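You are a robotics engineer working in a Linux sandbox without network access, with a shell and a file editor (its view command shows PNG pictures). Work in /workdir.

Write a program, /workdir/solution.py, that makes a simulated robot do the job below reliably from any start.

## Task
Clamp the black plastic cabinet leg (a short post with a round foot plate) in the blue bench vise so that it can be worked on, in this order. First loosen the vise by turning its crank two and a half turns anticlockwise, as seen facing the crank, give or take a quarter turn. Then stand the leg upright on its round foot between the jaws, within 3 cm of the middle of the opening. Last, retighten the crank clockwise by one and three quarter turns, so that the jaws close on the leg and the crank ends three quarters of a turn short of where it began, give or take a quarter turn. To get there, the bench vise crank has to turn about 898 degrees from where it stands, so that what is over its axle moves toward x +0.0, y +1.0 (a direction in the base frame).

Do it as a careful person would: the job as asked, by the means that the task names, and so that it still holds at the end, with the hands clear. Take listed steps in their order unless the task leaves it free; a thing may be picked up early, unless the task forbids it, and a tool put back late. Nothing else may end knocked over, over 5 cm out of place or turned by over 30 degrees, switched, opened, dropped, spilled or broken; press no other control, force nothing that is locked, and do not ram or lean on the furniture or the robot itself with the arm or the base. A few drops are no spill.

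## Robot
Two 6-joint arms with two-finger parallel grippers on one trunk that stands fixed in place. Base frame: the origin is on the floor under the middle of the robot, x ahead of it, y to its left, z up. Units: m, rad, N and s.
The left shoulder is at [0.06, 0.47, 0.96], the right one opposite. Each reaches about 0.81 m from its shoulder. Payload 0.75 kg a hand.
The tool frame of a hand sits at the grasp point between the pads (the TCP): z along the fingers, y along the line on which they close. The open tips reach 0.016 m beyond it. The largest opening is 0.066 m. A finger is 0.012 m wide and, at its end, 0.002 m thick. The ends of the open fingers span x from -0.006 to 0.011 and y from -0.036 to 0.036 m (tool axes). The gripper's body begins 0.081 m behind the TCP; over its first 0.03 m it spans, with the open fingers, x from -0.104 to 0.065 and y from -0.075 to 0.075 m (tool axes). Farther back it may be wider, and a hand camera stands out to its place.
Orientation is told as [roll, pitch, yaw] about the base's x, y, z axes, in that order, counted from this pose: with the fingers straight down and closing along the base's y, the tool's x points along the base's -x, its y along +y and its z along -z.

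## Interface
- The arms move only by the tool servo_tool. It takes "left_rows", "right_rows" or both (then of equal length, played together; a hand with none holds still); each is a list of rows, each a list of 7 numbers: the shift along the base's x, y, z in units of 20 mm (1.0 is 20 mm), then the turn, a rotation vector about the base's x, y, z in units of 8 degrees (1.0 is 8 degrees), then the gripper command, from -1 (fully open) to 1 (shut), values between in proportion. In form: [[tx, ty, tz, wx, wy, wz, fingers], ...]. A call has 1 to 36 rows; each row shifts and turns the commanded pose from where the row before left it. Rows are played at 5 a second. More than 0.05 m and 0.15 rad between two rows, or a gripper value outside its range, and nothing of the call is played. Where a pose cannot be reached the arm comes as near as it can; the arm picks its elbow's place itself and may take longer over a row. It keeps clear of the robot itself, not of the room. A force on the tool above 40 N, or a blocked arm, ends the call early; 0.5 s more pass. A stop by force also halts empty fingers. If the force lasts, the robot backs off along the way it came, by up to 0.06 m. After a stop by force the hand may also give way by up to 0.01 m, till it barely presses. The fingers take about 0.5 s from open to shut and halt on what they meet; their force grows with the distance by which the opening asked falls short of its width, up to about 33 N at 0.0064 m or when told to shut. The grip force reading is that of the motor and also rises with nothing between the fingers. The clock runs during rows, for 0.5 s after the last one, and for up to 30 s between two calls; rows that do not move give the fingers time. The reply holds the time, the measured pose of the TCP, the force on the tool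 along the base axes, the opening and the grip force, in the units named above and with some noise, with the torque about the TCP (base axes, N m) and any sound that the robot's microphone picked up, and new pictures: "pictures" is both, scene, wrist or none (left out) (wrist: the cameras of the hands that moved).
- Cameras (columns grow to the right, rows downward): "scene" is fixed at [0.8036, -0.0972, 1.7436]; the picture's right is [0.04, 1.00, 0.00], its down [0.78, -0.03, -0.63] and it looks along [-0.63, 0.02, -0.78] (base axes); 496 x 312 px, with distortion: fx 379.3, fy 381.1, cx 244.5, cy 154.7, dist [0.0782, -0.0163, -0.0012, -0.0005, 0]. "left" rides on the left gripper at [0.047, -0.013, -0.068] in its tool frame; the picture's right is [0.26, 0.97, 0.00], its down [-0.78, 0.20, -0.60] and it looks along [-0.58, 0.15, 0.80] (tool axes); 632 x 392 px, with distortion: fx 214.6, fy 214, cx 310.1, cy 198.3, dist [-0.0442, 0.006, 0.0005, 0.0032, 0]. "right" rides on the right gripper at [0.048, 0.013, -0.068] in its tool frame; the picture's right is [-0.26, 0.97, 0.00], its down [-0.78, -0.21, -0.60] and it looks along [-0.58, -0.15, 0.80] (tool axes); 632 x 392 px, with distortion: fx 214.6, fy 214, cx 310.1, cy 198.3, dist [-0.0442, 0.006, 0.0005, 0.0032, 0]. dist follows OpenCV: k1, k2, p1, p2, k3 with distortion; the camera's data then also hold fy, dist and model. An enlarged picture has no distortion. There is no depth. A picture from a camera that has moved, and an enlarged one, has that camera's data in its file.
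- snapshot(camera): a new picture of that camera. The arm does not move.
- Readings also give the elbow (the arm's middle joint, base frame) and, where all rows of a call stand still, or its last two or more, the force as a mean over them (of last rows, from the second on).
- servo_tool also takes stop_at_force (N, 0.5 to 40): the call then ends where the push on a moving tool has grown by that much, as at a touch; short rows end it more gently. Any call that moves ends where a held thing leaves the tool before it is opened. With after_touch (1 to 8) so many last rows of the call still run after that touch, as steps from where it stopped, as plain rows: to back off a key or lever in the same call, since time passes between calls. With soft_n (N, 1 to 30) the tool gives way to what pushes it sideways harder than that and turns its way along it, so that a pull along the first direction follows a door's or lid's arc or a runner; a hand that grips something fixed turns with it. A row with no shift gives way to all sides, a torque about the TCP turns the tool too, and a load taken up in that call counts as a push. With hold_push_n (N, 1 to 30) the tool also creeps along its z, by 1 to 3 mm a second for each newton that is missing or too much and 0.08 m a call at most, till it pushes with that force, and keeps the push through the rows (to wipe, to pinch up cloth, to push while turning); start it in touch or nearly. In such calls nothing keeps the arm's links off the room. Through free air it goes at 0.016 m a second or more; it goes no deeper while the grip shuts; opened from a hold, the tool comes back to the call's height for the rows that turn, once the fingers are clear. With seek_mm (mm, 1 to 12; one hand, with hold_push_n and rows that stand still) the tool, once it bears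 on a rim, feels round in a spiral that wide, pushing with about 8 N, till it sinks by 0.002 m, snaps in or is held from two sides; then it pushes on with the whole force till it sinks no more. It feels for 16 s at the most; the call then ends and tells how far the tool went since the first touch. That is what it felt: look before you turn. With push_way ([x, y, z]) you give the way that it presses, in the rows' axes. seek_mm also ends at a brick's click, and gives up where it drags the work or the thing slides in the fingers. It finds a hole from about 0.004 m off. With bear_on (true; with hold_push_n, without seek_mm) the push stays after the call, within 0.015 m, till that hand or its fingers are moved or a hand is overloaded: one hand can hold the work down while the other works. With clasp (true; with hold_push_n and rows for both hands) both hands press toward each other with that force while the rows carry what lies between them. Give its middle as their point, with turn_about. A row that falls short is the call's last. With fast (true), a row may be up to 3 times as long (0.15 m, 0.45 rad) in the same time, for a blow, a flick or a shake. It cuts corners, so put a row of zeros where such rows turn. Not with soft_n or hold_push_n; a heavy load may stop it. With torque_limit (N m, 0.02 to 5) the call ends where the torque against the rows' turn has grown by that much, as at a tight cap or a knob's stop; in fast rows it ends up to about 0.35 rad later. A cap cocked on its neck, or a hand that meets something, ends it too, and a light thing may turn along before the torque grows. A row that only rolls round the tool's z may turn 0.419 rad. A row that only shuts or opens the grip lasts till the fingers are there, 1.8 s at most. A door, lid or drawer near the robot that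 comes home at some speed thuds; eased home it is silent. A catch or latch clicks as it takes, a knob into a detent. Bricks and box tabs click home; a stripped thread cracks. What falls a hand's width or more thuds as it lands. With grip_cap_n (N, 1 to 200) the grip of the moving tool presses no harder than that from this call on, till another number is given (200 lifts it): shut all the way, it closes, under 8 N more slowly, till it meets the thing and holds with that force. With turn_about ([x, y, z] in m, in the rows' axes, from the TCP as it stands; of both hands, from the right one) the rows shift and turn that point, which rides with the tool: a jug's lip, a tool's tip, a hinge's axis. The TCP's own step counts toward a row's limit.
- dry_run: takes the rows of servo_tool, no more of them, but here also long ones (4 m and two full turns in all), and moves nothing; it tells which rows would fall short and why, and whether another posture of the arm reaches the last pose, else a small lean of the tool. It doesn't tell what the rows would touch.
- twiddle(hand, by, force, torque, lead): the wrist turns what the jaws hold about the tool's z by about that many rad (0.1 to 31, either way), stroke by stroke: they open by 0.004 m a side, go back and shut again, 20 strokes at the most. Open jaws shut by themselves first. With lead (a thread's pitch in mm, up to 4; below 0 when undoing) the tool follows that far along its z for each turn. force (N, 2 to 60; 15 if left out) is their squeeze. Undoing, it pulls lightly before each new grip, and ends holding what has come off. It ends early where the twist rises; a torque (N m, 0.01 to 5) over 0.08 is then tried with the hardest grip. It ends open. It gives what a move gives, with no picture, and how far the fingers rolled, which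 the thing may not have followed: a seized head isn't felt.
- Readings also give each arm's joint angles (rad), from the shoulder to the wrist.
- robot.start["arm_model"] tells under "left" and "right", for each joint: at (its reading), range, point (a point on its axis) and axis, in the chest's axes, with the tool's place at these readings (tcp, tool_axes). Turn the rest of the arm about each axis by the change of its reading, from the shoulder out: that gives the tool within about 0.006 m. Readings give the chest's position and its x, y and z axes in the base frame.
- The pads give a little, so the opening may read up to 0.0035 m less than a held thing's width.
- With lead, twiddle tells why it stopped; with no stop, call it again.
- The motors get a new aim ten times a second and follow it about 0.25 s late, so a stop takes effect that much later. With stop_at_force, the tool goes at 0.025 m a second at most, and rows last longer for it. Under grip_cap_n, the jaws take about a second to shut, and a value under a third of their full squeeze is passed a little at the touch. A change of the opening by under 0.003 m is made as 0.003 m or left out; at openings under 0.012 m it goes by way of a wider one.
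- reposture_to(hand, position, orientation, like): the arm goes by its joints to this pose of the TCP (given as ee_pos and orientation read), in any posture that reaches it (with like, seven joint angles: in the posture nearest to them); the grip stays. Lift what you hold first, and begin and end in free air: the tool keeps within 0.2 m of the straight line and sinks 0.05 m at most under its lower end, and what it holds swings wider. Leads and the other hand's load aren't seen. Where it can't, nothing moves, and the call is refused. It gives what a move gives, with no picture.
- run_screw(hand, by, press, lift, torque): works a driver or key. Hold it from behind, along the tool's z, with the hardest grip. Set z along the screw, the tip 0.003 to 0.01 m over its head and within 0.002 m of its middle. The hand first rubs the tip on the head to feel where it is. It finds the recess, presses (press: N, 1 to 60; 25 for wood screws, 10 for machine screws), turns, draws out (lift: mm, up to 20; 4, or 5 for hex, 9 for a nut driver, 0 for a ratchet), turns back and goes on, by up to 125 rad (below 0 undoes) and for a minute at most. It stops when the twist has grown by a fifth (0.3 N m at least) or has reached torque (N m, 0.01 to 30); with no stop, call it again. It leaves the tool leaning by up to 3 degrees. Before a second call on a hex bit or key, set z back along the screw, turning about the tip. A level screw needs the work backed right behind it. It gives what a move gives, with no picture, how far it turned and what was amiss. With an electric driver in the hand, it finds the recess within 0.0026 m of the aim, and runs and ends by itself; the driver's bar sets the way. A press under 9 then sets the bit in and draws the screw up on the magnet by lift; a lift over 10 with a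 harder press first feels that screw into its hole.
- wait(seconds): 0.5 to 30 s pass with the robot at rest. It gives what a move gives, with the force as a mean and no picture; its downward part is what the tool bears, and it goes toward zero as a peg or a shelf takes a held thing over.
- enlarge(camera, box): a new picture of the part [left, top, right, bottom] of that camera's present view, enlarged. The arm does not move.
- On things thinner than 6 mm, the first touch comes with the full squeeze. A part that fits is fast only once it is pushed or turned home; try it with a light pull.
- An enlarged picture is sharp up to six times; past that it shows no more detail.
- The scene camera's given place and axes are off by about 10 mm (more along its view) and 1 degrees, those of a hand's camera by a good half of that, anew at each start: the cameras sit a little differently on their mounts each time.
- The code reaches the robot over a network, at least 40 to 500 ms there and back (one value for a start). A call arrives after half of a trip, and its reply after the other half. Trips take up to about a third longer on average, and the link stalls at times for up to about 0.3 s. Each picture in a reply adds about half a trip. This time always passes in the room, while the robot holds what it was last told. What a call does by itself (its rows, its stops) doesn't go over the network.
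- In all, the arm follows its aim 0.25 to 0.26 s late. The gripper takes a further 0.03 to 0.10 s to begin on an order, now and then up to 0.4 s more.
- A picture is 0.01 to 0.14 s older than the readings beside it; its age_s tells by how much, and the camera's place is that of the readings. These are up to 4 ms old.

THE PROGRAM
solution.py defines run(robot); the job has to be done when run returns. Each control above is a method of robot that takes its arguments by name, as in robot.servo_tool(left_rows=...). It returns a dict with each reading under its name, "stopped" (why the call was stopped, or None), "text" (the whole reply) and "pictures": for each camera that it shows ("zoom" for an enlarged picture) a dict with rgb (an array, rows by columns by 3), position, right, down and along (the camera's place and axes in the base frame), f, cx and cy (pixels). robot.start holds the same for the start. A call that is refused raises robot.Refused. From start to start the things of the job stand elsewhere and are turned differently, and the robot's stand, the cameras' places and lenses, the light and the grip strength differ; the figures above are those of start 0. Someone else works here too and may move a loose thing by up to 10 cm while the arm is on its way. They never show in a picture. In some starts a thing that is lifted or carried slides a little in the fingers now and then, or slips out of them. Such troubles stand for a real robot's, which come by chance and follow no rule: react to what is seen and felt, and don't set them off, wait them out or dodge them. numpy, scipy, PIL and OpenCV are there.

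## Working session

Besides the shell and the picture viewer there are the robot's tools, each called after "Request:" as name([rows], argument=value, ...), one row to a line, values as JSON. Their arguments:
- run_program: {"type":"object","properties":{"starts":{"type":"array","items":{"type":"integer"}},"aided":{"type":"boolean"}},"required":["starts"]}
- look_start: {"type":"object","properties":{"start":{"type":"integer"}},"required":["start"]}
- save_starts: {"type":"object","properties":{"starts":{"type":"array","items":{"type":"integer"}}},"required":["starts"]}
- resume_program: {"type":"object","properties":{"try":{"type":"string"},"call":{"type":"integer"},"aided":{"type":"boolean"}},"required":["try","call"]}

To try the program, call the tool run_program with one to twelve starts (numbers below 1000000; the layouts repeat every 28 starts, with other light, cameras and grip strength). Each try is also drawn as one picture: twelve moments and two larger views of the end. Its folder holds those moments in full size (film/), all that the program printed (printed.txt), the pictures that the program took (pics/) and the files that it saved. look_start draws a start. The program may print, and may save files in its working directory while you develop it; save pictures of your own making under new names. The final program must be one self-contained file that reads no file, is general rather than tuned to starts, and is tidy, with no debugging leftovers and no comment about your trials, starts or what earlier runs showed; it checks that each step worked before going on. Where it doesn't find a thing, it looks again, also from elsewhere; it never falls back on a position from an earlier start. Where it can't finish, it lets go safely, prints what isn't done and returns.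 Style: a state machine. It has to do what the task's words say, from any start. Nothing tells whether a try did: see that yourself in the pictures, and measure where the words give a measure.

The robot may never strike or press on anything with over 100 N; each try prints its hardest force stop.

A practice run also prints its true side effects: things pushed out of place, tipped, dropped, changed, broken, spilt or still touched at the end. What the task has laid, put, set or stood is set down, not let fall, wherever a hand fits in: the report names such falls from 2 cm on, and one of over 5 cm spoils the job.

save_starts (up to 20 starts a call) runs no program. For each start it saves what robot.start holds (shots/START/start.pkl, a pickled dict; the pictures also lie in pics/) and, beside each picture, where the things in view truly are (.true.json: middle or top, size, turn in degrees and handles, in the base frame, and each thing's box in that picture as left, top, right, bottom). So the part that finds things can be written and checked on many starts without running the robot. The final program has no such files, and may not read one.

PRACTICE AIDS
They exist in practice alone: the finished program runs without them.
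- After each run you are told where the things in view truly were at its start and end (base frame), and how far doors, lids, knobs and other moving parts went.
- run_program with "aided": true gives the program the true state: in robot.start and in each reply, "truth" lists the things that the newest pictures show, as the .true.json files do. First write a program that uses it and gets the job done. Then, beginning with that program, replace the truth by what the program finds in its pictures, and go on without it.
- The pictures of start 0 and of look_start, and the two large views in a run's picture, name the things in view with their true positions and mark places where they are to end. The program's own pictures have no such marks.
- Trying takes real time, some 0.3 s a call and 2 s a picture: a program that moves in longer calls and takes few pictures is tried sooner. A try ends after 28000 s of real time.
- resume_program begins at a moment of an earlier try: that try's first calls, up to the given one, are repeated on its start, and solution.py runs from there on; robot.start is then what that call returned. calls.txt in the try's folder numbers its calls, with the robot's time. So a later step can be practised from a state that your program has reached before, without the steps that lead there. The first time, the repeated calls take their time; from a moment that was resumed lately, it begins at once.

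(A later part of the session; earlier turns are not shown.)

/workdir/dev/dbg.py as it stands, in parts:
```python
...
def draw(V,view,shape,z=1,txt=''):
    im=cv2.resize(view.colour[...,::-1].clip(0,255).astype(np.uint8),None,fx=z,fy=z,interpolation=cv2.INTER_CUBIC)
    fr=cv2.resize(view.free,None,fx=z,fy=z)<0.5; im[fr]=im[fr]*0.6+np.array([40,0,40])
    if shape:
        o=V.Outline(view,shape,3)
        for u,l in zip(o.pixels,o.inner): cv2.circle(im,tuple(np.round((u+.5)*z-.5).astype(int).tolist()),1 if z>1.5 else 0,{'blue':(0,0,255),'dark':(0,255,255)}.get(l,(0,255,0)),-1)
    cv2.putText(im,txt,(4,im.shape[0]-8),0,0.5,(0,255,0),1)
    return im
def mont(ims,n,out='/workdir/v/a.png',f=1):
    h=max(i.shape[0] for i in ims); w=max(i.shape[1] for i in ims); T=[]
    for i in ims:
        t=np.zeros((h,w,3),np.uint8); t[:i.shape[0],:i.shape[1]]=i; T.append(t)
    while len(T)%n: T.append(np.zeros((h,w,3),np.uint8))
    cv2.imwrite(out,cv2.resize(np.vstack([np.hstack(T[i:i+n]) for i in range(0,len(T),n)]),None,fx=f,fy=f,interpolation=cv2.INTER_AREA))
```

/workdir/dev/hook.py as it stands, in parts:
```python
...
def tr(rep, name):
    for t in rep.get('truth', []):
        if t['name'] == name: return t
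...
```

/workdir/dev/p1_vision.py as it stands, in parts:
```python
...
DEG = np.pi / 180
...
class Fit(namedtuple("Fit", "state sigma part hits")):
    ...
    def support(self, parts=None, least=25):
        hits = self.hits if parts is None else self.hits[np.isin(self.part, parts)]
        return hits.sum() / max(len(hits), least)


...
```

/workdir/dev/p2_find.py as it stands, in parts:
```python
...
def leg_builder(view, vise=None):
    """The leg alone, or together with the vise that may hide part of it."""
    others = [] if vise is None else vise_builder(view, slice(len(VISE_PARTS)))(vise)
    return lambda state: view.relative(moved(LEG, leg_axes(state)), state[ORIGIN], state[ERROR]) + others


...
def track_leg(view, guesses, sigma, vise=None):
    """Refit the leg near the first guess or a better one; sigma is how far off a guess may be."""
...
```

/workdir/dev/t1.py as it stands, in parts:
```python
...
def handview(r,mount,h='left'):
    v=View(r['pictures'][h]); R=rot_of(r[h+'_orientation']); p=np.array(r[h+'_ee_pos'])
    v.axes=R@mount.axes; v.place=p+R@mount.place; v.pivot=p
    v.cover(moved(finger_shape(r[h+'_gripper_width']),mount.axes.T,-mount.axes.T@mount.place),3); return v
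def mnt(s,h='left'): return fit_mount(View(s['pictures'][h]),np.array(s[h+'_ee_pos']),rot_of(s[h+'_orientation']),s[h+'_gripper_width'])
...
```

```bash
cd /workdir; cat dev/p4_job.py
```

```text
# -------------------------------------------------------------------------------- the job

LOOSE = 898 * DEG            # crank positions, from where the crank began
TIGHT = 270 * DEG
TIGHTEST = 215 * DEG
SAFE_Z = 1.08                # the hand travels above the vise and its crank
FORK = 0.031                 # the opening that pushes the handle without gripping it
HANDLE_GRIP = 12             # newtons: light, since the handle has to turn between the pads
GRIP_HEIGHT = 0.085          # the middle of the leg's head

Hold = namedtuple("Hold", "foot axis")   # the held leg in the tool frame


class GiveUp(Exception):
    """The job cannot be finished."""


class Job:
    """A state machine: each state is a method that returns the next one, or None at the end."""

    def __init__(self, robot):
        self.robot, self.arm = robot, Arm(robot, "left")
        self.vise = self.leg = self.hold = self.grasp = self.first_angle = None
        self.placed = self.tightened = False

    def run(self):
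        visits, state = Counter(), self.calibrate
        while state:
            visits[state] += 1
            note('STATE', state.__name__) #DEV
            if visits[state] > 12:
                raise GiveUp(f"{state.__name__} keeps failing")
            state = state()

    # ---- the vise

    def at_vise(self, x, y, z):
        return self.vise[ORIGIN] + rot(self.vise[YAW] * Z) @ [x, y, z]

    def in_vise(self, point):
        """A point's place from the middle of the opening, on the slide."""
        return (point - self.at_vise(-self.vise[GAP] / 2, 0, SLIDE_TOP)) @ rot(self.vise[YAW] * Z)

    def attitude(self, tilt, heading):
        """The tool axes to ask for so that the fingers truly lean like that."""
        return rot(-self.vise[ERROR]) @ leaning(tilt, heading)

    def watch_vise(self, view, slack, gap_slack=0.002, least=0.5):
        fit = track_vise(view, self.vise, slack, gap_slack)
        dev_vise(fit) #DEV
        if fit.support() > least:
            self.vise = fit.state
        return fit.support() > least

    def look_toward(self, spot, distance, heading):
        """A picture with the fingers pointing at a spot from as steeply above as they can."""
        for tilt in np.arange(15, 70, 10) * DEG:
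            pose = at_least(backed(Pose(spot, leaning(tilt, heading)), distance), SAFE_Z)
            if self.arm.reaches(pose):
                self.arm.travel(pose, SAFE_Z)
                break
        return self.arm.look()

    def scene(self):
        return View(self.robot.snapshot(camera="scene")["pictures"]["scene"])

    def calibrate(self):
        if self.arm.calibrate():
            return self.find_vise
        aim = self.arm.aim
        self.arm.move(Pose(aim.place, rot(20 * DEG * Z) @ aim.axes), pictures="wrist")
        return self.calibrate

    def find_vise(self):
        for guess in self.vise_guesses():
            spot = guess[ORIGIN] + [-0.04, 0, JAW_TOP]
            view = self.look_toward(spot, 0.17, guess[YAW] - 75 * DEG)
            fit = scan_for_vise(view, 3 * DEG, around(spot, 0.15))
            if fit:
                self.vise = fit.state
                if self.watch_vise(view, 0.005, 0.015):
                    return self.read_crank
        raise GiveUp("the vise is nowhere to be seen")

    def vise_guesses(self):
        for view, sigma in ((self.scene(), DEG), (self.arm.look(), 3 * DEG)):
            fit = scan_for_vise(view, sigma, BENCH_AREA)
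            if fit:
                yield fit.state
        for y in (0.3, 0.1, 0.45):
            yield np.r_[0.5, y, BENCH_Z, np.zeros(6)]

    # ---- the crank

    @property
    def turned(self):
        return self.vise[ANGLE] - self.first_angle

    def read_crank(self):
        """Measure the crank's angle, from more places if need be, and choose the next step."""
        scores = np.zeros(len(CRANK_ANGLES))
        for side in (0, -0.06, 0.06):
            hub = self.at_vise(CRANK_FACE - self.vise[GAP], side, AXLE_HEIGHT)
            view = self.look_toward(hub - 0.015 * X, 0.145, self.vise[YAW] - 3 * side)
            if not self.watch_vise(view, 0.01):
                continue
            scores += crank_scores(view, self.vise)
            angle = CRANK_ANGLES[scores.argmax()]
            rival = scores[abs(wrap(CRANK_ANGLES - angle)) > 25 * DEG].max()
            note('crank', round(angle / DEG), float(scores.max()), float(rival)) #DEV
            if scores.max() > rival + 0.15:
                break
        if not scores.any():
            return self.find_vise
        self.vise[ANGLE] += wrap(angle - self.vise[ANGLE])
        fit = track_vise(view, self.vise, 0.003, angle_slack=3 * DEG)
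        dev_vise(fit) #DEV
        if fit.support() > 0.5:
            self.vise = fit.state
        if self.first_angle is None:
            self.first_angle = self.vise[ANGLE]
        if not self.placed:
            return self.find_leg if abs(self.turned - LOOSE) < 30 * DEG else self.loosen
        if self.tightened and TIGHTEST - 20 * DEG < self.turned < TIGHT + 45 * DEG:
            return self.check_leg
        return self.tighten

    def loosen(self):
        self.tightened = False
        if self.take_handle():
            self.turn_crank(self.first_angle + LOOSE)
        self.leave_handle()
        return self.read_crank

    def tighten(self):
        if self.take_handle() and self.turn_crank(self.first_angle + TIGHT):
            self.tightened = self.snug_crank()
        self.leave_handle()
        return self.read_crank

    def handle_pose(self, angle, depth):
        """The pose that has the handle between the pads, that much behind the TCP."""
        gap = self.vise[GAP] + SCREW_LEAD * (angle - self.vise[ANGLE]) / TURN
        spot = self.at_vise(CRANK_FACE - gap - 0.04, CRANK_RADIUS * np.sin(angle),
                            AXLE_HEIGHT + CRANK_RADIUS * np.cos(angle))
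        pose = backed(Pose(spot, self.attitude(self.crank_tilt, self.vise[YAW])), -depth)
        return at_least(pose, self.crank_floor)

    def note_angle(self, angle):
        self.vise[GAP] += SCREW_LEAD * (angle - self.vise[ANGLE]) / TURN
        self.vise[ANGLE] = angle

    def holds_handle(self):
        return 0.012 < self.arm.opening < 0.028

    def take_handle(self):
        """Find a way round the circle that clears the robot's deck, and grip the handle."""
        lowest = self.vise[ORIGIN][2] + AXLE_HEIGHT - CRANK_RADIUS
        circle = self.first_angle + LOOSE + np.arange(-24, 1) * 15 * DEG
        for lift, tilt in grid((-0.003, 0.002, 0.005, 0.008), (35, 42, 28)):
            self.crank_floor, self.crank_tilt = lowest + lift, tilt * DEG
            if self.arm.reaches(*[raised(self.handle_pose(angle, 0.014), -0.005) for angle in circle]):
                break
        note('crank way', float(lift), float(tilt), float(self.crank_floor)) #DEV
        pose = self.handle_pose(self.vise[ANGLE], 0.006)
        self.arm.asked = OPEN
        arrived = self.arm.travel(raised(pose, 0.04), SAFE_Z) and self.arm.move(pose, 0.01)
        return arrived and self.arm.grip(SHUT, HANDLE_GRIP) and self.holds_handle()

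    def turn_crank(self, target):
        """Turn by quarters: over the top and bottom the loose fingers push the handle, and at
        the sides they grip it. The handle rolls between them there, so they let go in time."""
        arm = self.arm
        for _ in range(16):
            angle = self.vise[ANGLE]
            way = np.sign(target - angle)
            quarter = round(angle / (TURN / 4) + 0.15 * way)
            middle, gripped = quarter * TURN / 4, quarter % 2
            end = middle + way * (50 if gripped else 57) * DEG
            last = way * (end - target) > 0
            end = target + way * 6 * DEG if last else end
            if not gripped:
                depths = (0.003, 0.003)
            else:
                depths = (0.0, 0.012) if way * np.sin(middle) > 0 else (0.014, 0.009)
            count = int(abs(end - angle) / (9 * DEG)) + 2
            path = [self.handle_pose(*step) for step in np.linspace((angle, depths[0]), (end, depths[1]), count)]
            arm.grip(FORK + 0.004)
            arm.move(path[0], 0.01)
            if gripped:
                arm.grip(SHUT, HANDLE_GRIP)
                dev_crank(self, 'grip') #DEV
                if not self.holds_handle():
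                    return False
            else:
                arm.asked = FORK
            if not arm.follow(path[1:]) or (gripped and not self.holds_handle()):
                self.note_angle((angle + end) / 2)
                return False
            self.note_angle(self.felt_angle(end, 0 if gripped else way * (FORK / 2 - HANDLE_RADIUS)))
            dev_crank(self, 'side' if gripped else 'fork') #DEV
            if last:
                return True
        return False

    def felt_angle(self, near, play):
        """The crank angle that suits the hand's place; play is how far the handle trails."""
        _, y, z = (self.arm.pose.place - self.at_vise(0, 0, AXLE_HEIGHT)) @ rot(self.vise[YAW] * Z)
        if abs(np.cos(near)) < 0.5:
            return near + wrap(np.arctan2(y, z + 0.008) - near)
        upright = round(near / np.pi) * np.pi
        return upright + np.arcsin(np.clip((y * np.cos(upright) - play) / CRANK_RADIUS, -1, 1))

    def snug_crank(self):
        """Turn on in small steps until the jaws press on the leg and the handle stops following."""
        arm, angle = self.arm, self.vise[ANGLE]
        arm.grip(FORK + 0.004)
        arm.move(self.handle_pose(angle, 0.010), 0.01)
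        arm.grip(SHUT, 2 * HANDLE_GRIP)
        if not self.holds_handle():
            return False
        free = arm.follow([self.handle_pose(angle - k * 6 * DEG, 0.010) for k in (1, 2, 3)])
        angle -= 18 * DEG
        while free and angle > self.first_angle + TIGHTEST:
            angle -= 7 * DEG
            before = arm.pose.place
            free = arm.move(self.handle_pose(angle, 0.010), 0.006)
            free = free and np.linalg.norm(arm.pose.place - before) > 0.65 * 7 * DEG * CRANK_RADIUS
            dev_crank(self, 'snug') #DEV
        self.note_angle(angle + 10 * DEG)
        return self.holds_handle()

    def leave_handle(self):
        self.arm.grip(0.05)
        self.arm.move(raised(self.arm.aim, SAFE_Z - self.arm.aim.place[2]), 0.015)
        self.arm.asked = OPEN

    # ---- the leg

    def standing(self, error):
        return [np.r_[0, 0, BENCH_Z, error, 0, 0]]

    def leg_spots(self):
        """Places worth a close look for the leg."""
        fit = scan_for_leg(self.scene(), self.standing(np.zeros(3)), around(self.vise[ORIGIN] - 0.1 * Y, 0.3))
        if fit:
            yield fit.state[ORIGIN]
        for x, y in ((0, -0.17), (0, -0.33), (-0.05, 0.17)):
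            yield self.at_vise(x, y, 0)

    def find_leg(self):
        for spot in self.leg_spots():
            view = self.look_toward(spot + 0.05 * Z, 0.2, self.arm.bearing(spot))
            fit = scan_for_leg(view, self.standing(self.vise[ERROR]), around(spot, 0.15))
            dev_leg('scan', fit) #DEV
            if fit:
                self.leg = fit.state
                return self.pick_leg
        raise GiveUp("the leg is nowhere to be seen")

    def hand_clears_vise(self, pose, opening):
        shape = moved(vise_shape(self.vise[GAP], self.vise[ANGLE]), rot(self.vise[YAW] * Z), self.vise[ORIGIN])
        points = pose.place + hand_points(opening) @ (rot(self.vise[ERROR]) @ pose.axes).T
        return clearance(points, shape) > 0.008

    def slot_heading(self, tilt):
        """A heading at which the hand can stand the leg in the vise, looking along the jaws."""
        head = self.at_vise(-self.vise[GAP] / 2, 0, SLIDE_TOP + GRIP_HEIGHT)
        for heading in self.vise[YAW] - np.array([90, 75, 60, 45]) * DEG:
            pose = Pose(head, self.attitude(tilt, heading))
            if self.arm.reaches(raised(pose, 0.085), pose):
                return heading
        return None

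    def plan_grasp(self):
        """The steepest lean, and a heading, at which the hand can take the leg by its head."""
        head = self.leg[ORIGIN] + GRIP_HEIGHT * Z
        for tilt in np.arange(20, 56, 5) * DEG:
            for heading in self.arm.bearing(head) + np.array([0, -15, 15, -30, 30, -45, -60]) * DEG:
                pose = Pose(head, self.attitude(tilt, heading))
                way = [backed(pose, 0.11), backed(pose, 0.05), pose, raised(pose, 0.025)]
                if all(self.hand_clears_vise(p, OPEN) for p in way) and self.arm.reaches(*way):
                    self.heading = self.slot_heading(tilt)
                    if self.heading is None:
                        break
                    return tilt, heading
        raise GiveUp("the leg is out of reach")

    def pick_leg(self):
        arm = self.arm
        self.tilt, heading = self.plan_grasp()
        note('grasp', round(self.tilt / DEG), round(heading / DEG), round(self.heading / DEG)) #DEV

        def grasp():
            return Pose(self.leg[ORIGIN] + GRIP_HEIGHT * Z, rot(-self.leg[ERROR]) @ leaning(self.tilt, heading))

        arm.travel(backed(grasp(), 0.11), SAFE_Z)
        for distance in (0.045, 0, 0):
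            fit = track_leg(arm.look(), [self.leg], [0.008, 0.008, 0.004] + [DEG] * 3 + [0, 0])
            dev_leg('near', fit) #DEV
            if fit.support(LEG_PARTS) < 0.55:
                arm.move(backed(arm.aim, 0.05))
                return self.find_leg
            self.leg = fit.state
            arm.settle(backed(grasp(), distance), 0.002)
        tcp, axes = arm.pose
        axes = rot(self.leg[ERROR]) @ axes
        self.hold = Hold((self.leg[ORIGIN] - tcp) @ axes, Z @ axes)
        arm.grip(SHUT)
        arm.move(raised(arm.aim, 0.025), 0.007)
        if self.watch_hold(arm.look()):
            return self.place_leg
        return self.lost_leg

    def held_leg(self, swing=0.0):
        """The state of the leg in the fingers, if it has swung that far between the pads."""
        tcp, axes = self.arm.pose
        axes = rot(self.vise[ERROR]) @ axes @ rot(swing * Y)
        return np.r_[tcp + axes @ self.hold.foot, self.vise[ERROR], lean_onto(axes @ self.hold.axis)[:2]]

    def watch_hold(self, view, vise=None):
        """See how the leg sits in the fingers now; False if that cannot be made out."""
        if not 0.018 < self.arm.opening < 0.046:
            return False
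        guesses = [self.held_leg(swing) for swing in sorted(span(48, 8) * DEG, key=abs)]
        fit = track_leg(view, guesses, [0.005] * 3 + [0] * 3 + [3 * DEG] * 2, vise)
        dev_leg('held', fit) #DEV
        if fit.support(LEG_PARTS) < 0.45:
            return False
        tcp, axes = self.arm.pose
        axes = rot(self.vise[ERROR]) @ axes
        self.hold = Hold((fit.state[ORIGIN] - tcp) @ axes, leg_axes(fit.state)[:, 2] @ axes)
        return True

    def lost_leg(self):
        self.arm.grip(OPEN)
        self.hold = None
        return self.find_leg

    def carrying_pose(self, foot):
        """The pose that has the held leg upright with its foot there."""
        axes = leaning(self.tilt, self.heading)
        axes = rot(-lean_onto(axes @ self.hold.axis)) @ axes
        return Pose(foot - axes @ self.hold.foot, rot(-self.vise[ERROR]) @ axes)

    def place_leg(self):
        arm = self.arm

        def over_slide(y, height):
            return self.carrying_pose(self.at_vise(-self.vise[GAP] / 2, y, SLIDE_TOP + height))

        top = over_slide(0.04, 0.072)
        x, y, _ = self.in_vise(arm.pose.place)
        for back in np.arange(0, 0.2, 0.02):
            aside = np.sign(y) * max(abs(y) - back, min(abs(y), 0.13))
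            spot = np.r_[self.at_vise(x - back - self.vise[GAP] / 2, aside, 0)[:2], top.place[2]]
            gate = Pose(spot, arm.aim.axes)
            if arm.reaches(raised(gate, 0.04)):
                break
        arm.move(raised(gate, 0.015), 0.015)
        for _ in range(4):
            if arm.pose.place[2] > top.place[2] - 0.005:
                break
            arm.move(raised(arm.aim, top.place[2] - arm.pose.place[2]), 0.01)
        note('gate', float(back), (arm.pose.place - gate.place) * 1000, (arm.aim.place - gate.place) * 1000, dev_foot(self)) #DEV
        if not arm.move(at_least(top, arm.aim.place[2]), 0.02):
            return self.lost_leg
        for y, height in ((0.035, 0.066), (0.025, 0.056), (0.015, 0.034), (0.005, 0.008), (0.003, -0.001)):
            view = arm.look()
            view.cover(leg_builder(view)(self.held_leg()), 3)
            self.watch_vise(view, 0.005, 0.001, 0.4)
            if not self.watch_hold(arm.view(), self.vise):
                return self.lost_leg
            note('foot', self.in_vise(self.held_leg()[ORIGIN]) * 1000, self.held_leg()[LEAN] / DEG, dev_foot(self)) #DEV
            arm.settle(over_slide(y, height), 0.0012 if height > 0 else 0.003, 0.005)
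        note('down', self.in_vise(self.held_leg()[ORIGIN]) * 1000, self.held_leg()[LEAN] / DEG, dev_foot(self)) #DEV
        arm.grip(OPEN)
        self.hold = None
        arm.move(raised(backed(arm.aim, 0.02), 0.04), 0.012)
        return self.check_leg

    def check_leg(self):
        """Look whether the leg stands upright in the middle of the opening."""
        middle = self.at_vise(-self.vise[GAP] / 2, 0, SLIDE_TOP)
        self.placed = False
        for heading in self.vise[YAW] - np.array([80, 50, 20]) * DEG:
            view = self.look_toward(middle + 0.06 * Z, 0.11, heading)
            self.watch_vise(view, 0.008)
            guess = np.r_[self.at_vise(-self.vise[GAP] / 2, 0, SLIDE_TOP), self.vise[ERROR], 0, 0]
            fit = track_leg(view, [guess], [0.003, 0.01, 0.001] + [0] * 3 + [2 * DEG] * 2, self.vise)
            dev_leg('check', fit) #DEV
            if (fit.support(LEG_PARTS) > 0.55 and np.linalg.norm(fit.state[LEAN]) < 6 * DEG
                    and np.linalg.norm(self.in_vise(fit.state[ORIGIN])) < 0.025):
                self.placed = True
                break
        return None if self.placed and self.tightened else self.read_crank


def run(robot):
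    job = Job(robot)
    try:
        job.run()
        print("Done: the leg is clamped upright in the vise.")
    except GiveUp as reason:
        print(f"Not finished: {reason}.")
```

```bash
cd /workdir; cat runs/013_start27/out.txt | cut -c1-220; ls runs/013_start27 runs/013_start27/pics | head -80; cat dev/dbg.py dev/t1.py
```

```text
[0] STATE calibrate
[0] STATE find_vise
[5]  vise [ 5.7  2.5 -2.1] [-1.9 -0.  -0. ] yaw 3.86 gap 43.16 ang 0 sup 0.78 238
[5] STATE read_crank
[8]  vise [ 2.6 11.5  4.1] [0.4 1.7 0.6] yaw 3.86 gap 42.86 ang 0 sup 0.79 149
[8] crank -140 0.51 0.19
[8]  vise [ 2.2 12.8  3.6] [0.6 1.8 0.8] yaw 3.86 gap 42.65 ang -139 sup 0.75 241
[8] STATE loosen
[9] crank way -0.00 35.00 0.85
[15]    grip est -139 true -147 h-p [-12.  13.  -0.] lag [-3. -0.  1.] F [-1. -1. -0.] w 21.10
[16]    side est -61 true -56 h-p [-10.   9. -22.] lag [ -2. -19.   9.] F [  8. -30.   6.] w 23.00
[19]    grip est -61 true -57 h-p [-13.   9.   9.] lag [-3. -2.  3.] F [ 2. -1.  2.] w 18.60
[20]    side est -44 true -41 h-p [-11.   8.   8.] lag [-0. -4. -5.] F [  9. -17.  -4.] w 18.90
[23]    fork est 49 true 49 h-p [2. 1. 6.] lag [-3. -3.  2.] F [  3. -13.   4.] w 31.40
[26]    grip est 49 true 50 h-p [ 5.  8. -3.] lag [-5. -1. -2.] F [ 4. -2.  0.] w 21.10
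[27]    side est 134 true 127 h-p [-2. 11. 18.] lag [-4.  6.  2.] F [-10.  12.   6.] w 17.90
[30]    fork est 223 true 216 h-p [ -8.  17. -18.] lag [-1.  9. -5.] F [-2. 15. -2.] w 31.70
[33]    grip est 223 true 216 h-p [-13.  13.  -3.] lag [-3. -1.  3.] F [-2.  1.  6.] w 21.80
[34] !! ['stopped in row 11 (left hand): the held thing left the tool; the commanded pose is now the measured one']
[36] STATE read_crank
[39] anchor [ 0.3 -2.5 -8.2]  angles: [0.0, -0.333, 0.0, 1.583, 0.002, 1.902, -0.003]
right_elbow: [0.018, -0.4701, 1.2631]
chest position: [-0.0002, 0.0001, 0.9601]
chest axes: [[1.0, 0.0, 0.0], [0.0, 1.0, 0.0], [0.0, 0.0, 1.0]]
[41]  vise [ 2.7 15.8  4.6] [0.9 1.7 1.1] yaw 3.86 gap 49.22 ang 272 sup 0.80 143
[41] crank -104 0.40 0.21
[41]  vise [ 2.8 15.7  4.1] [0.9 1.8 1.1] yaw 3.86 gap 48.81 ang 257 sup 0.73 254
[41] STATE loosen
[42] crank way -0.00 35.00 0.85
[48]    grip est 257 true 258 h-p [-15.  11.  11.] lag [-2. -9. -1.] F [  4. -13.  -3.] w 19.50
[49]    side est 308 true 315 h-p [-12.   8.   1.] lag [ -0. -12.  -3.] F [  8. -24.   3.] w 20.50
[52]    fork est 409 true 411 h-p [1. 1. 7.] lag [-2. -3. -2.] F [  2. -14.   5.] w 32.00
[55]    grip est 409 true 412 h-p [ 3.  7. -1.] lag [-3. -1. -6.] F [ 4. -3. -2.] w 20.50
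[56]    side est 496 true 486 h-p [-5. 12. 23.] lag [-3.  5. -3.] F [-9.  9.  5.] w 17.00
[59]    fork est 581 true 572 h-p [ -9.  17. -16.] lag [ -1.  11. -10.] F [-0. 13. -4.] w 31.70
[62]    grip est 581 true 571 h-p [-16.  13.   1.] lag [-1.  0. -1.] F [-1.  2.  4.] w 20.80
[63] !! ['stopped in row 10 (left hand): the held thing left the tool; the commanded pose is now the measured one']
[65] STATE read_crank
[68] anchor [ 1.2 -2.1 -8. ]  angles: [0.0, -0.333, 0.0, 1.583, 0.002, 1.902, -0.003]
right_elbow: [0.018, -0.4701, 1.2631]
chest position: [-0.0002, 0.0001, 0.9601]
chest axes: [[1.0, 0.0, 0.0], [0.0, 1.0, 0.0], [0.0, 0.0, 1.0]]
[70]  vise [ 2.9 17.2  4. ] [1.  1.7 1.3] yaw 3.86 gap 54.91 ang 631 sup 0.73 180
[70] crank -108 0.49 0.21
[70]  vise [ 2.6 16.9  3.4] [0.9 1.9 1.2] yaw 3.86 gap 54.97 ang 611 sup 0.73 282
[70] STATE loosen
[71] crank way -0.00 35.00 0.85
[77]    grip est 611 true 611 h-p [-15.   9.   9.] lag [-2. -8. -1.] F [  6. -14.  -3.] w 21.80
[78]    side est 667 true 675 h-p [-12.   8.  -2.] lag [ -0. -12.   1.] F [  6. -25.   5.] w 21.10
[81]    fork est 758 true 762 h-p [-1.  1.  5.] lag [-1. -3. -3.] F [  3. -13.   4.] w 31.40
[83] STATE read_crank
[86]  vise [ 3.1 18.   3.5] [1.1 1.9 1.3] yaw 3.86 gap 57.33 ang 758 sup 0.85 176
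[86] crank 44 0.42 0.20
[86]  vise [ 2.9 16.7  2.1] [1.1 2.2 1. ] yaw 3.86 gap 57.12 ang 763 sup 0.79 276
[86] STATE find_leg
[90]  leg scan [1.3 5.9 1.4] e [0.7 2.1 1.1] lean [0. 0.] sup 0.96 49 ([0.48, 0.139, 0.927], 0)
[90] STATE pick_leg
[92] grasp 20 -68 -86
[94]  leg near [ 1.   1.5 -1.8] e [0.7 1.8 1.1] lean [0. 0.] sup 0.63 68 ([0.48, 0.139, 0.927], 0)
[97]  leg near [ 0.6 -3.  -1.9] e [0.7 1.6 1.1] lean [0. 0.] sup 0.58 96 ([0.48, 0.139, 0.927], 0)
[99]  leg near [-0.6 -4.7 -0.5] e [0.7 1.3 1.1] lean [0. 0.] sup 0.46 131 ([0.48, 0.139, 0.927], 0)
[100] STATE find_leg
[104]  leg scan [1.2 5.5 1.9] e [0.6 2.1 1.1] lean [0. 0.] sup 0.92 51 ([0.48, 0.139, 0.927], 0)
[104] STATE pick_leg
[106] grasp 20 -68 -86
[108]  leg near [ 0.8  1.4 -1.3] e [0.5 1.9 1.1] lean [0. 0.] sup 0.69 70 ([0.48, 0.139, 0.927], 0)
[111]  leg near [ 0.5 -2.8 -1.7] e [0.5 1.7 1.1] lean [0. 0.] sup 0.61 94 ([0.48, 0.139, 0.927], 0)
[113]  leg near [-0.3 -4.8 -0.9] e [0.5 1.3 1.1] lean [0. 0.] sup 0.49 130 ([0.48, 0.139, 0.927], 0)
[114] STATE find_leg
[118]  leg scan [1.  5.4 1.5] e [0.7 2.1 1.1] lean [0. 0.] sup 0.92 51 ([0.48, 0.139, 0.927], 0)
[118] STATE pick_leg
[120] grasp 20 -68 -86
[122]  leg near [ 0.6  1.4 -1.7] e [0.6 1.9 1.1] lean [0. 0.] sup 0.65 69 ([0.48, 0.139, 0.927], 0)
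[128]  leg near [-0.  -2.9 -1.5] e [0.5 1.7 1.1] lean [0. 0.] sup 0.61 96 ([0.48, 0.139, 0.927], 0)
[131]  leg near [-0.6 -4.8 -0.5] e [0.5 1.2 1.1] lean [0. 0.] sup 0.49 130 ([0.48, 0.139, 0.927], 0)
[132] STATE find_leg
[136]  leg scan [1.4 5.4 1.4] e [0.6 2.2 1.1] lean [0. 0.] sup 0.90 51 ([0.48, 0.139, 0.927], 0)
[136] STATE pick_leg
[138] grasp 20 -68 -86
[140]  leg near [ 0.6  1.5 -1.4] e [0.5 2.  1.1] lean [0. 0.] sup 0.66 71 ([0.48, 0.139, 0.927], 0)
[143]  leg near [ 0.  -2.7 -1.5] e [0.5 1.7 1.1] lean [0. 0.] sup 0.61 95 ([0.48, 0.139, 0.927], 0)
[145]  leg near [-0.4 -4.8 -0.7] e [0.5 1.3 1.1] lean [0. 0.] sup 0.47 132 ([0.48, 0.139, 0.927], 0)
[146] STATE find_leg
[150]  leg scan [1.3 5.2 1.5] e [0.7 2.1 1.1] lean [0. 0.] sup 0.92 50 ([0.48, 0.139, 0.927], 0)
[150] STATE pick_leg
[152] grasp 20 -68 -86
[154]  leg near [ 0.8  1.3 -1.6] e [0.6 1.8 1.1] lean [0. 0.] sup 0.70 70 ([0.48, 0.139, 0.927], 0)
[157]  leg near [ 0.4 -3.  -1.6] e [0.5 1.6 1.1] lean [0. 0.] sup 0.61 95 ([0.48, 0.139, 0.927], 0)
[159]  leg near [-0.5 -4.6 -0.6] e [0.4 1.3 1.1] lean [0. 0.] sup 0.47 130 ([0.48, 0.139, 0.927], 0)
[160] STATE find_leg
[164]  leg scan [1.  5.4 1.8] e [0.6 2.2 1.1] lean [0. 0.] sup 0.94 50 ([0.48, 0.139, 0.927], 0)
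[164] STATE pick_leg
[166] grasp 20 -68 -86
[168]  leg near [ 0.7  1.9 -1. ] e [0.5 1.9 1.1] lean [0. 0.] sup 0.70 70 ([0.48, 0.139, 0.927], 0)
[171]  leg near [ 0.1 -3.  -1.6] e [0.4 1.6 1.1] lean [0. 0.] sup 0.59 97 ([0.48, 0.139, 0.927], 0)
[175]  leg near [-0.5 -4.7 -0.4] e [0.4 1.2 1.1] lean [0. 0.] sup 0.47 134 ([0.48, 0.139, 0.927], 0)
[176] STATE find_leg
[180]  leg scan [0.7 5.3 1.4] e [0.6 2.1 1.1] lean [0. 0.] sup 0.94 49 ([0.48, 0.139, 0.927], 0)
[180] STATE pick_leg
[182] grasp 20 -68 -86
[184]  leg near [ 0.8  1.2 -1.4] e [0.5 1.9 1.1] lean [0. 0.] sup 0.63 71 ([0.48, 0.139, 0.927], 0)
[187]  leg near [ 0.4 -2.8 -1.6] e [0.5 1.7 1.1] lean [0. 0.] sup 0.59 95 ([0.48, 0.139, 0.927], 0)
[189]  leg near [-0.4 -4.7 -0.8] e [0.5 1.2 1.1] lean [0. 0.] sup 0.49 131 ([0.48, 0.139, 0.927], 0)
[190] STATE find_leg
[194]  leg scan [0.9 5.5 1.6] e [0.7 2.1 1.1] lean [0. 0.] sup 0.90 51 ([0.48, 0.139, 0.927], 0)
[194] STATE pick_leg
[196] grasp 20 -68 -86
[198]  leg near [ 0.8  1.6 -1.3] e [0.5 1.9 1.1] lean [0. 0.] sup 0.66 70 ([0.48, 0.139, 0.927], 0)
[201]  leg near [ 0.  -2.9 -1.5] e [0.3 1.9 1.1] lean [0. 0.] sup 0.60 96 ([0.48, 0.139, 0.927], 0)
[203]  leg near [-0.5 -4.7 -0.5] e [0.4 1.3 1.1] lean [0. 0.] sup 0.48 132 ([0.48, 0.139, 0.927], 0)
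[204] STATE find_leg
[208]  leg scan [1.1 5.6 1.5] e [0.6 2.1 1.1] lean [0. 0.] sup 0.94 51 ([0.48, 0.139, 0.927], 0)
[208] STATE pick_leg
[210] grasp 20 -68 -86
[212]  leg near [ 0.8  1.7 -1.1] e [0.5 1.8 1.1] lean [0. 0.] sup 0.70 69 ([0.48, 0.139, 0.927], 0)
[215]  leg near [ 0.5 -3.1 -1.6] e [0.4 1.6 1.1] lean [0. 0.] sup 0.60 96 ([0.48, 0.139, 0.927], 0)
[217]  leg near [-0.5 -4.8 -0.8] e [0.5 1.2 1.1] lean [0. 0.] sup 0.50 129 ([0.48, 0.139, 0.927], 0)
[218] STATE find_leg
[222]  leg scan [1.  5.5 1.7] e [0.7 2.1 1.1] lean [0. 0.] sup 0.90 49 ([0.48, 0.139, 0.927], 0)
[222] STATE pick_leg
[224] grasp 20 -68 -86
[226]  leg near [ 0.9  1.5 -1.6] e [0.7 1.9 1.1] lean [0. 0.] sup 0.66 70 ([0.48, 0.139, 0.927], 0)
[229]  leg near [ 0.4 -2.8 -1.8] e [0.7 1.7 1.1] lean [0. 0.] sup 0.58 96 ([0.48, 0.139, 0.927], 0)
[231]  leg near [-0.5 -4.8 -0.8] e [0.7 1.3 1.1] lean [0. 0.] sup 0.48 130 ([0.48, 0.139, 0.927], 0)
[232] STATE find_leg
[236]  leg scan [1.1 5.4 1.5] e [0.6 2.1 1.1] lean [0. 0.] sup 0.92 51 ([0.48, 0.139, 0.927], 0)
[236] STATE pick_leg
[238] grasp 20 -68 -86
[240]  leg near [ 0.8  1.4 -1.4] e [0.6 1.8 1.1] lean [0. 0.] sup 0.66 70 ([0.48, 0.139, 0.927], 0)
[245]  leg near [ 0.6 -2.4 -1.8] e [0.5 1.6 1.1] lean [0. 0.] sup 0.62 95 ([0.48, 0.139, 0.927], 0)
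[248]  leg near [-0.6 -4.8 -0.7] e [0.5 1.3 1.1] lean [0. 0.] sup 0.46 130 ([0.48, 0.139, 0.927], 0)
[249] STATE find_leg
[253]  leg scan [1.3 5.4 1.2] e [0.7 2.2 1.1] lean [0. 0.] sup 0.92 49 ([0.48, 0.139, 0.927], 0)
[253] STATE pick_leg
[255] grasp 20 -68 -86
[257]  leg near [ 0.6  1.7 -1.2] e [0.5 1.9 1.1] lean [0. 0.] sup 0.66 70 ([0.48, 0.139, 0.927], 0)
[260]  leg near [ 0.4 -2.8 -1.4] e [0.4 1.7 1.1] lean [0. 0.] sup 0.61 95 ([0.48, 0.139, 0.927], 0)
[264]  leg near [-0.5 -4.8 -0.8] e [0.4 1.4 1.1] lean [0. 0.] sup 0.48 130 ([0.48, 0.139, 0.927], 0)
[265] STATE find_leg
runs/013_start27:
calls.txt
film
film.png
log.pkl
out.txt
pics
printed.txt
solution.py

runs/013_start27/pics:
000_left.json
000_left.png
000_right.json
000_right.png
000_scene.json
000_scene.png
001_scene.json
001_scene.png
002_left.json
002_left.png
006_left.json
006_left.png
010_left.json
010_left.png
053_left.json
053_left.png
090_left.json
090_left.png
109_left.json
109_left.png
110_scene.json
110_scene.png
113_left.json
113_left.png
117_left.json
117_left.png
121_left.json
121_left.png
123_left.json
123_left.png
125_scene.json
125_scene.png
128_left.json
128_left.png
132_left.json
132_left.png
136_left.json
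136_left.png
138_left.json
138_left.png
140_scene.json
140_scene.png
143_left.json
143_left.png
147_left.json
147_left.png
154_left.json
154_left.png
157_left.json
157_left.png
159_scene.json
159_scene.png
162_left.json
162_left.png
166_left.json
166_left.png
169_left.json
169_left.png
172_left.json
172_left.png
174_scene.json
174_scene.png
177_left.json
177_left.png
181_left.json
181_left.png
184_left.json
184_left.png
187_left.json
import sys,pickle,json,glob; sys.path.insert(0,'/workdir/dev')
import numpy as np,cv2
np.set_printoptions(suppress=True,linewidth=200)
def tr(rep,name):
    for t in rep.get('truth',[]):
        if t['name']==name: return t
def shot(i):
    s=pickle.load(open(f'/workdir/shots/{i}/start.pkl','rb')); s['truth']=json.load(open(f'/workdir/shots/{i}/pics/000_scene.true.json'))['things']; return s
def draw(V,view,shape,z=1,txt=''):
    im=cv2.resize(view.colour[...,::-1].clip(0,255).astype(np.uint8),None,fx=z,fy=z,interpolation=cv2.INTER_CUBIC)
    fr=cv2.resize(view.free,None,fx=z,fy=z)<0.5; im[fr]=im[fr]*0.6+np.array([40,0,40])
    if shape:
        o=V.Outline(view,shape,3)
        for u,l in zip(o.pixels,o.inner): cv2.circle(im,tuple(np.round((u+.5)*z-.5).astype(int).tolist()),1 if z>1.5 else 0,{'blue':(0,0,255),'dark':(0,255,255)}.get(l,(0,255,0)),-1)
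    cv2.putText(im,txt,(4,im.shape[0]-8),0,0.5,(0,255,0),1)
    return im
def mont(ims,n,out='/workdir/v/a.png',f=1):
    h=max(i.shape[0] for i in ims); w=max(i.shape[1] for i in ims); T=[]
    for i in ims:
        t=np.zeros((h,w,3),np.uint8); t[:i.shape[0],:i.shape[1]]=i; T.append(t)
    while len(T)%n: T.append(np.zeros((h,w,3),np.uint8))
    cv2.imwrite(out,cv2.resize(np.vstack([np.hstack(T[i:i+n]) for i in range(0,len(T),n)]),None,fx=f,fy=f,interpolation=cv2.INTER_AREA))
from dbg import *
import types,time
V=types.ModuleType('V'); exec(open('dev/p1_vision.py').read()+open('dev/p2_find.py').read(),V.__dict__); globals().update({k:v for k,v in V.__dict__.items() if k[0]!='_'})
from base import rot_of
def handview(r,mount,h='left'):
    v=View(r['pictures'][h]); R=rot_of(r[h+'_orientation']); p=np.array(r[h+'_ee_pos'])
    v.axes=R@mount.axes; v.place=p+R@mount.place; v.pivot=p
    v.cover(moved(finger_shape(r[h+'_gripper_width']),mount.axes.T,-mount.axes.T@mount.place),3); return v
def mnt(s,h='left'): return fit_mount(View(s['pictures'][h]),np.array(s[h+'_ee_pos']),rot_of(s[h+'_orientation']),s[h+'_gripper_width'])
def fmt(f,O): return 'None' if f is None else f"{((f.state[:3]-O)*1000).round(0)} e{np.degrees(f.state[3:6]).round(1)} yaw {np.degrees(f.state[6]):.1f} gap {f.state[7]*1000:.1f} sup {f.support(least=90):.2f} n {len(f.hits)}"
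if __name__=='__main__':
  for i in range(int(sys.argv[1]),int(sys.argv[2])):
    s=shot(i); O=np.array(tr(s,'bench vise throat')['top'])+[0.0495,0,-0.06]; t=time.time()
    m,sup=mnt(s); f1=scan_for_vise(View(s['pictures']['scene']),1*DEG); f2=scan_for_vise(handview(s,m),3*DEG)
    print(i,fmt(f1,O),'|',fmt(f2,O),round(time.time()-t))
```

```bash
cd /workdir; export OMP_NUM_THREADS=1 OPENBLAS_NUM_THREADS=1; cat > dev/t4.py <<'E'
from t1 import *
L=pickle.load(open('runs/013_start27/log.pkl','rb'))
m,_=mnt(L[0])
ims=[]
for i in (90,94,97,99):
    v=handview(L[i],m); c=np.array(tr(L[i],'cabinet leg')['centre'])
    g=np.r_[c-[0,0,.0475],np.array([.7,1.8,1.1])*DEG,0,0]
    f=track_leg(v,[g],[0.008, 0.008, 0.004] + [DEG] * 3 + [0, 0])
    print(f.support(),(f.state-g)[:3]*1000)
    ims.append(draw(V,v,leg_builder(v)(f.state),1.3))
mont(ims,2)
E
python dev/t4.py
```

```text
0.96 [3.166353   3.50132307 0.42252332]
0.6521739130434783 [ 1.70175312  0.66702831 -2.54741281]
0.5833333333333334 [ 0.53696072 -2.96985476 -1.71126824]
0.4580152671755725 [-0.66734665 -4.66035264 -0.46724268]
```

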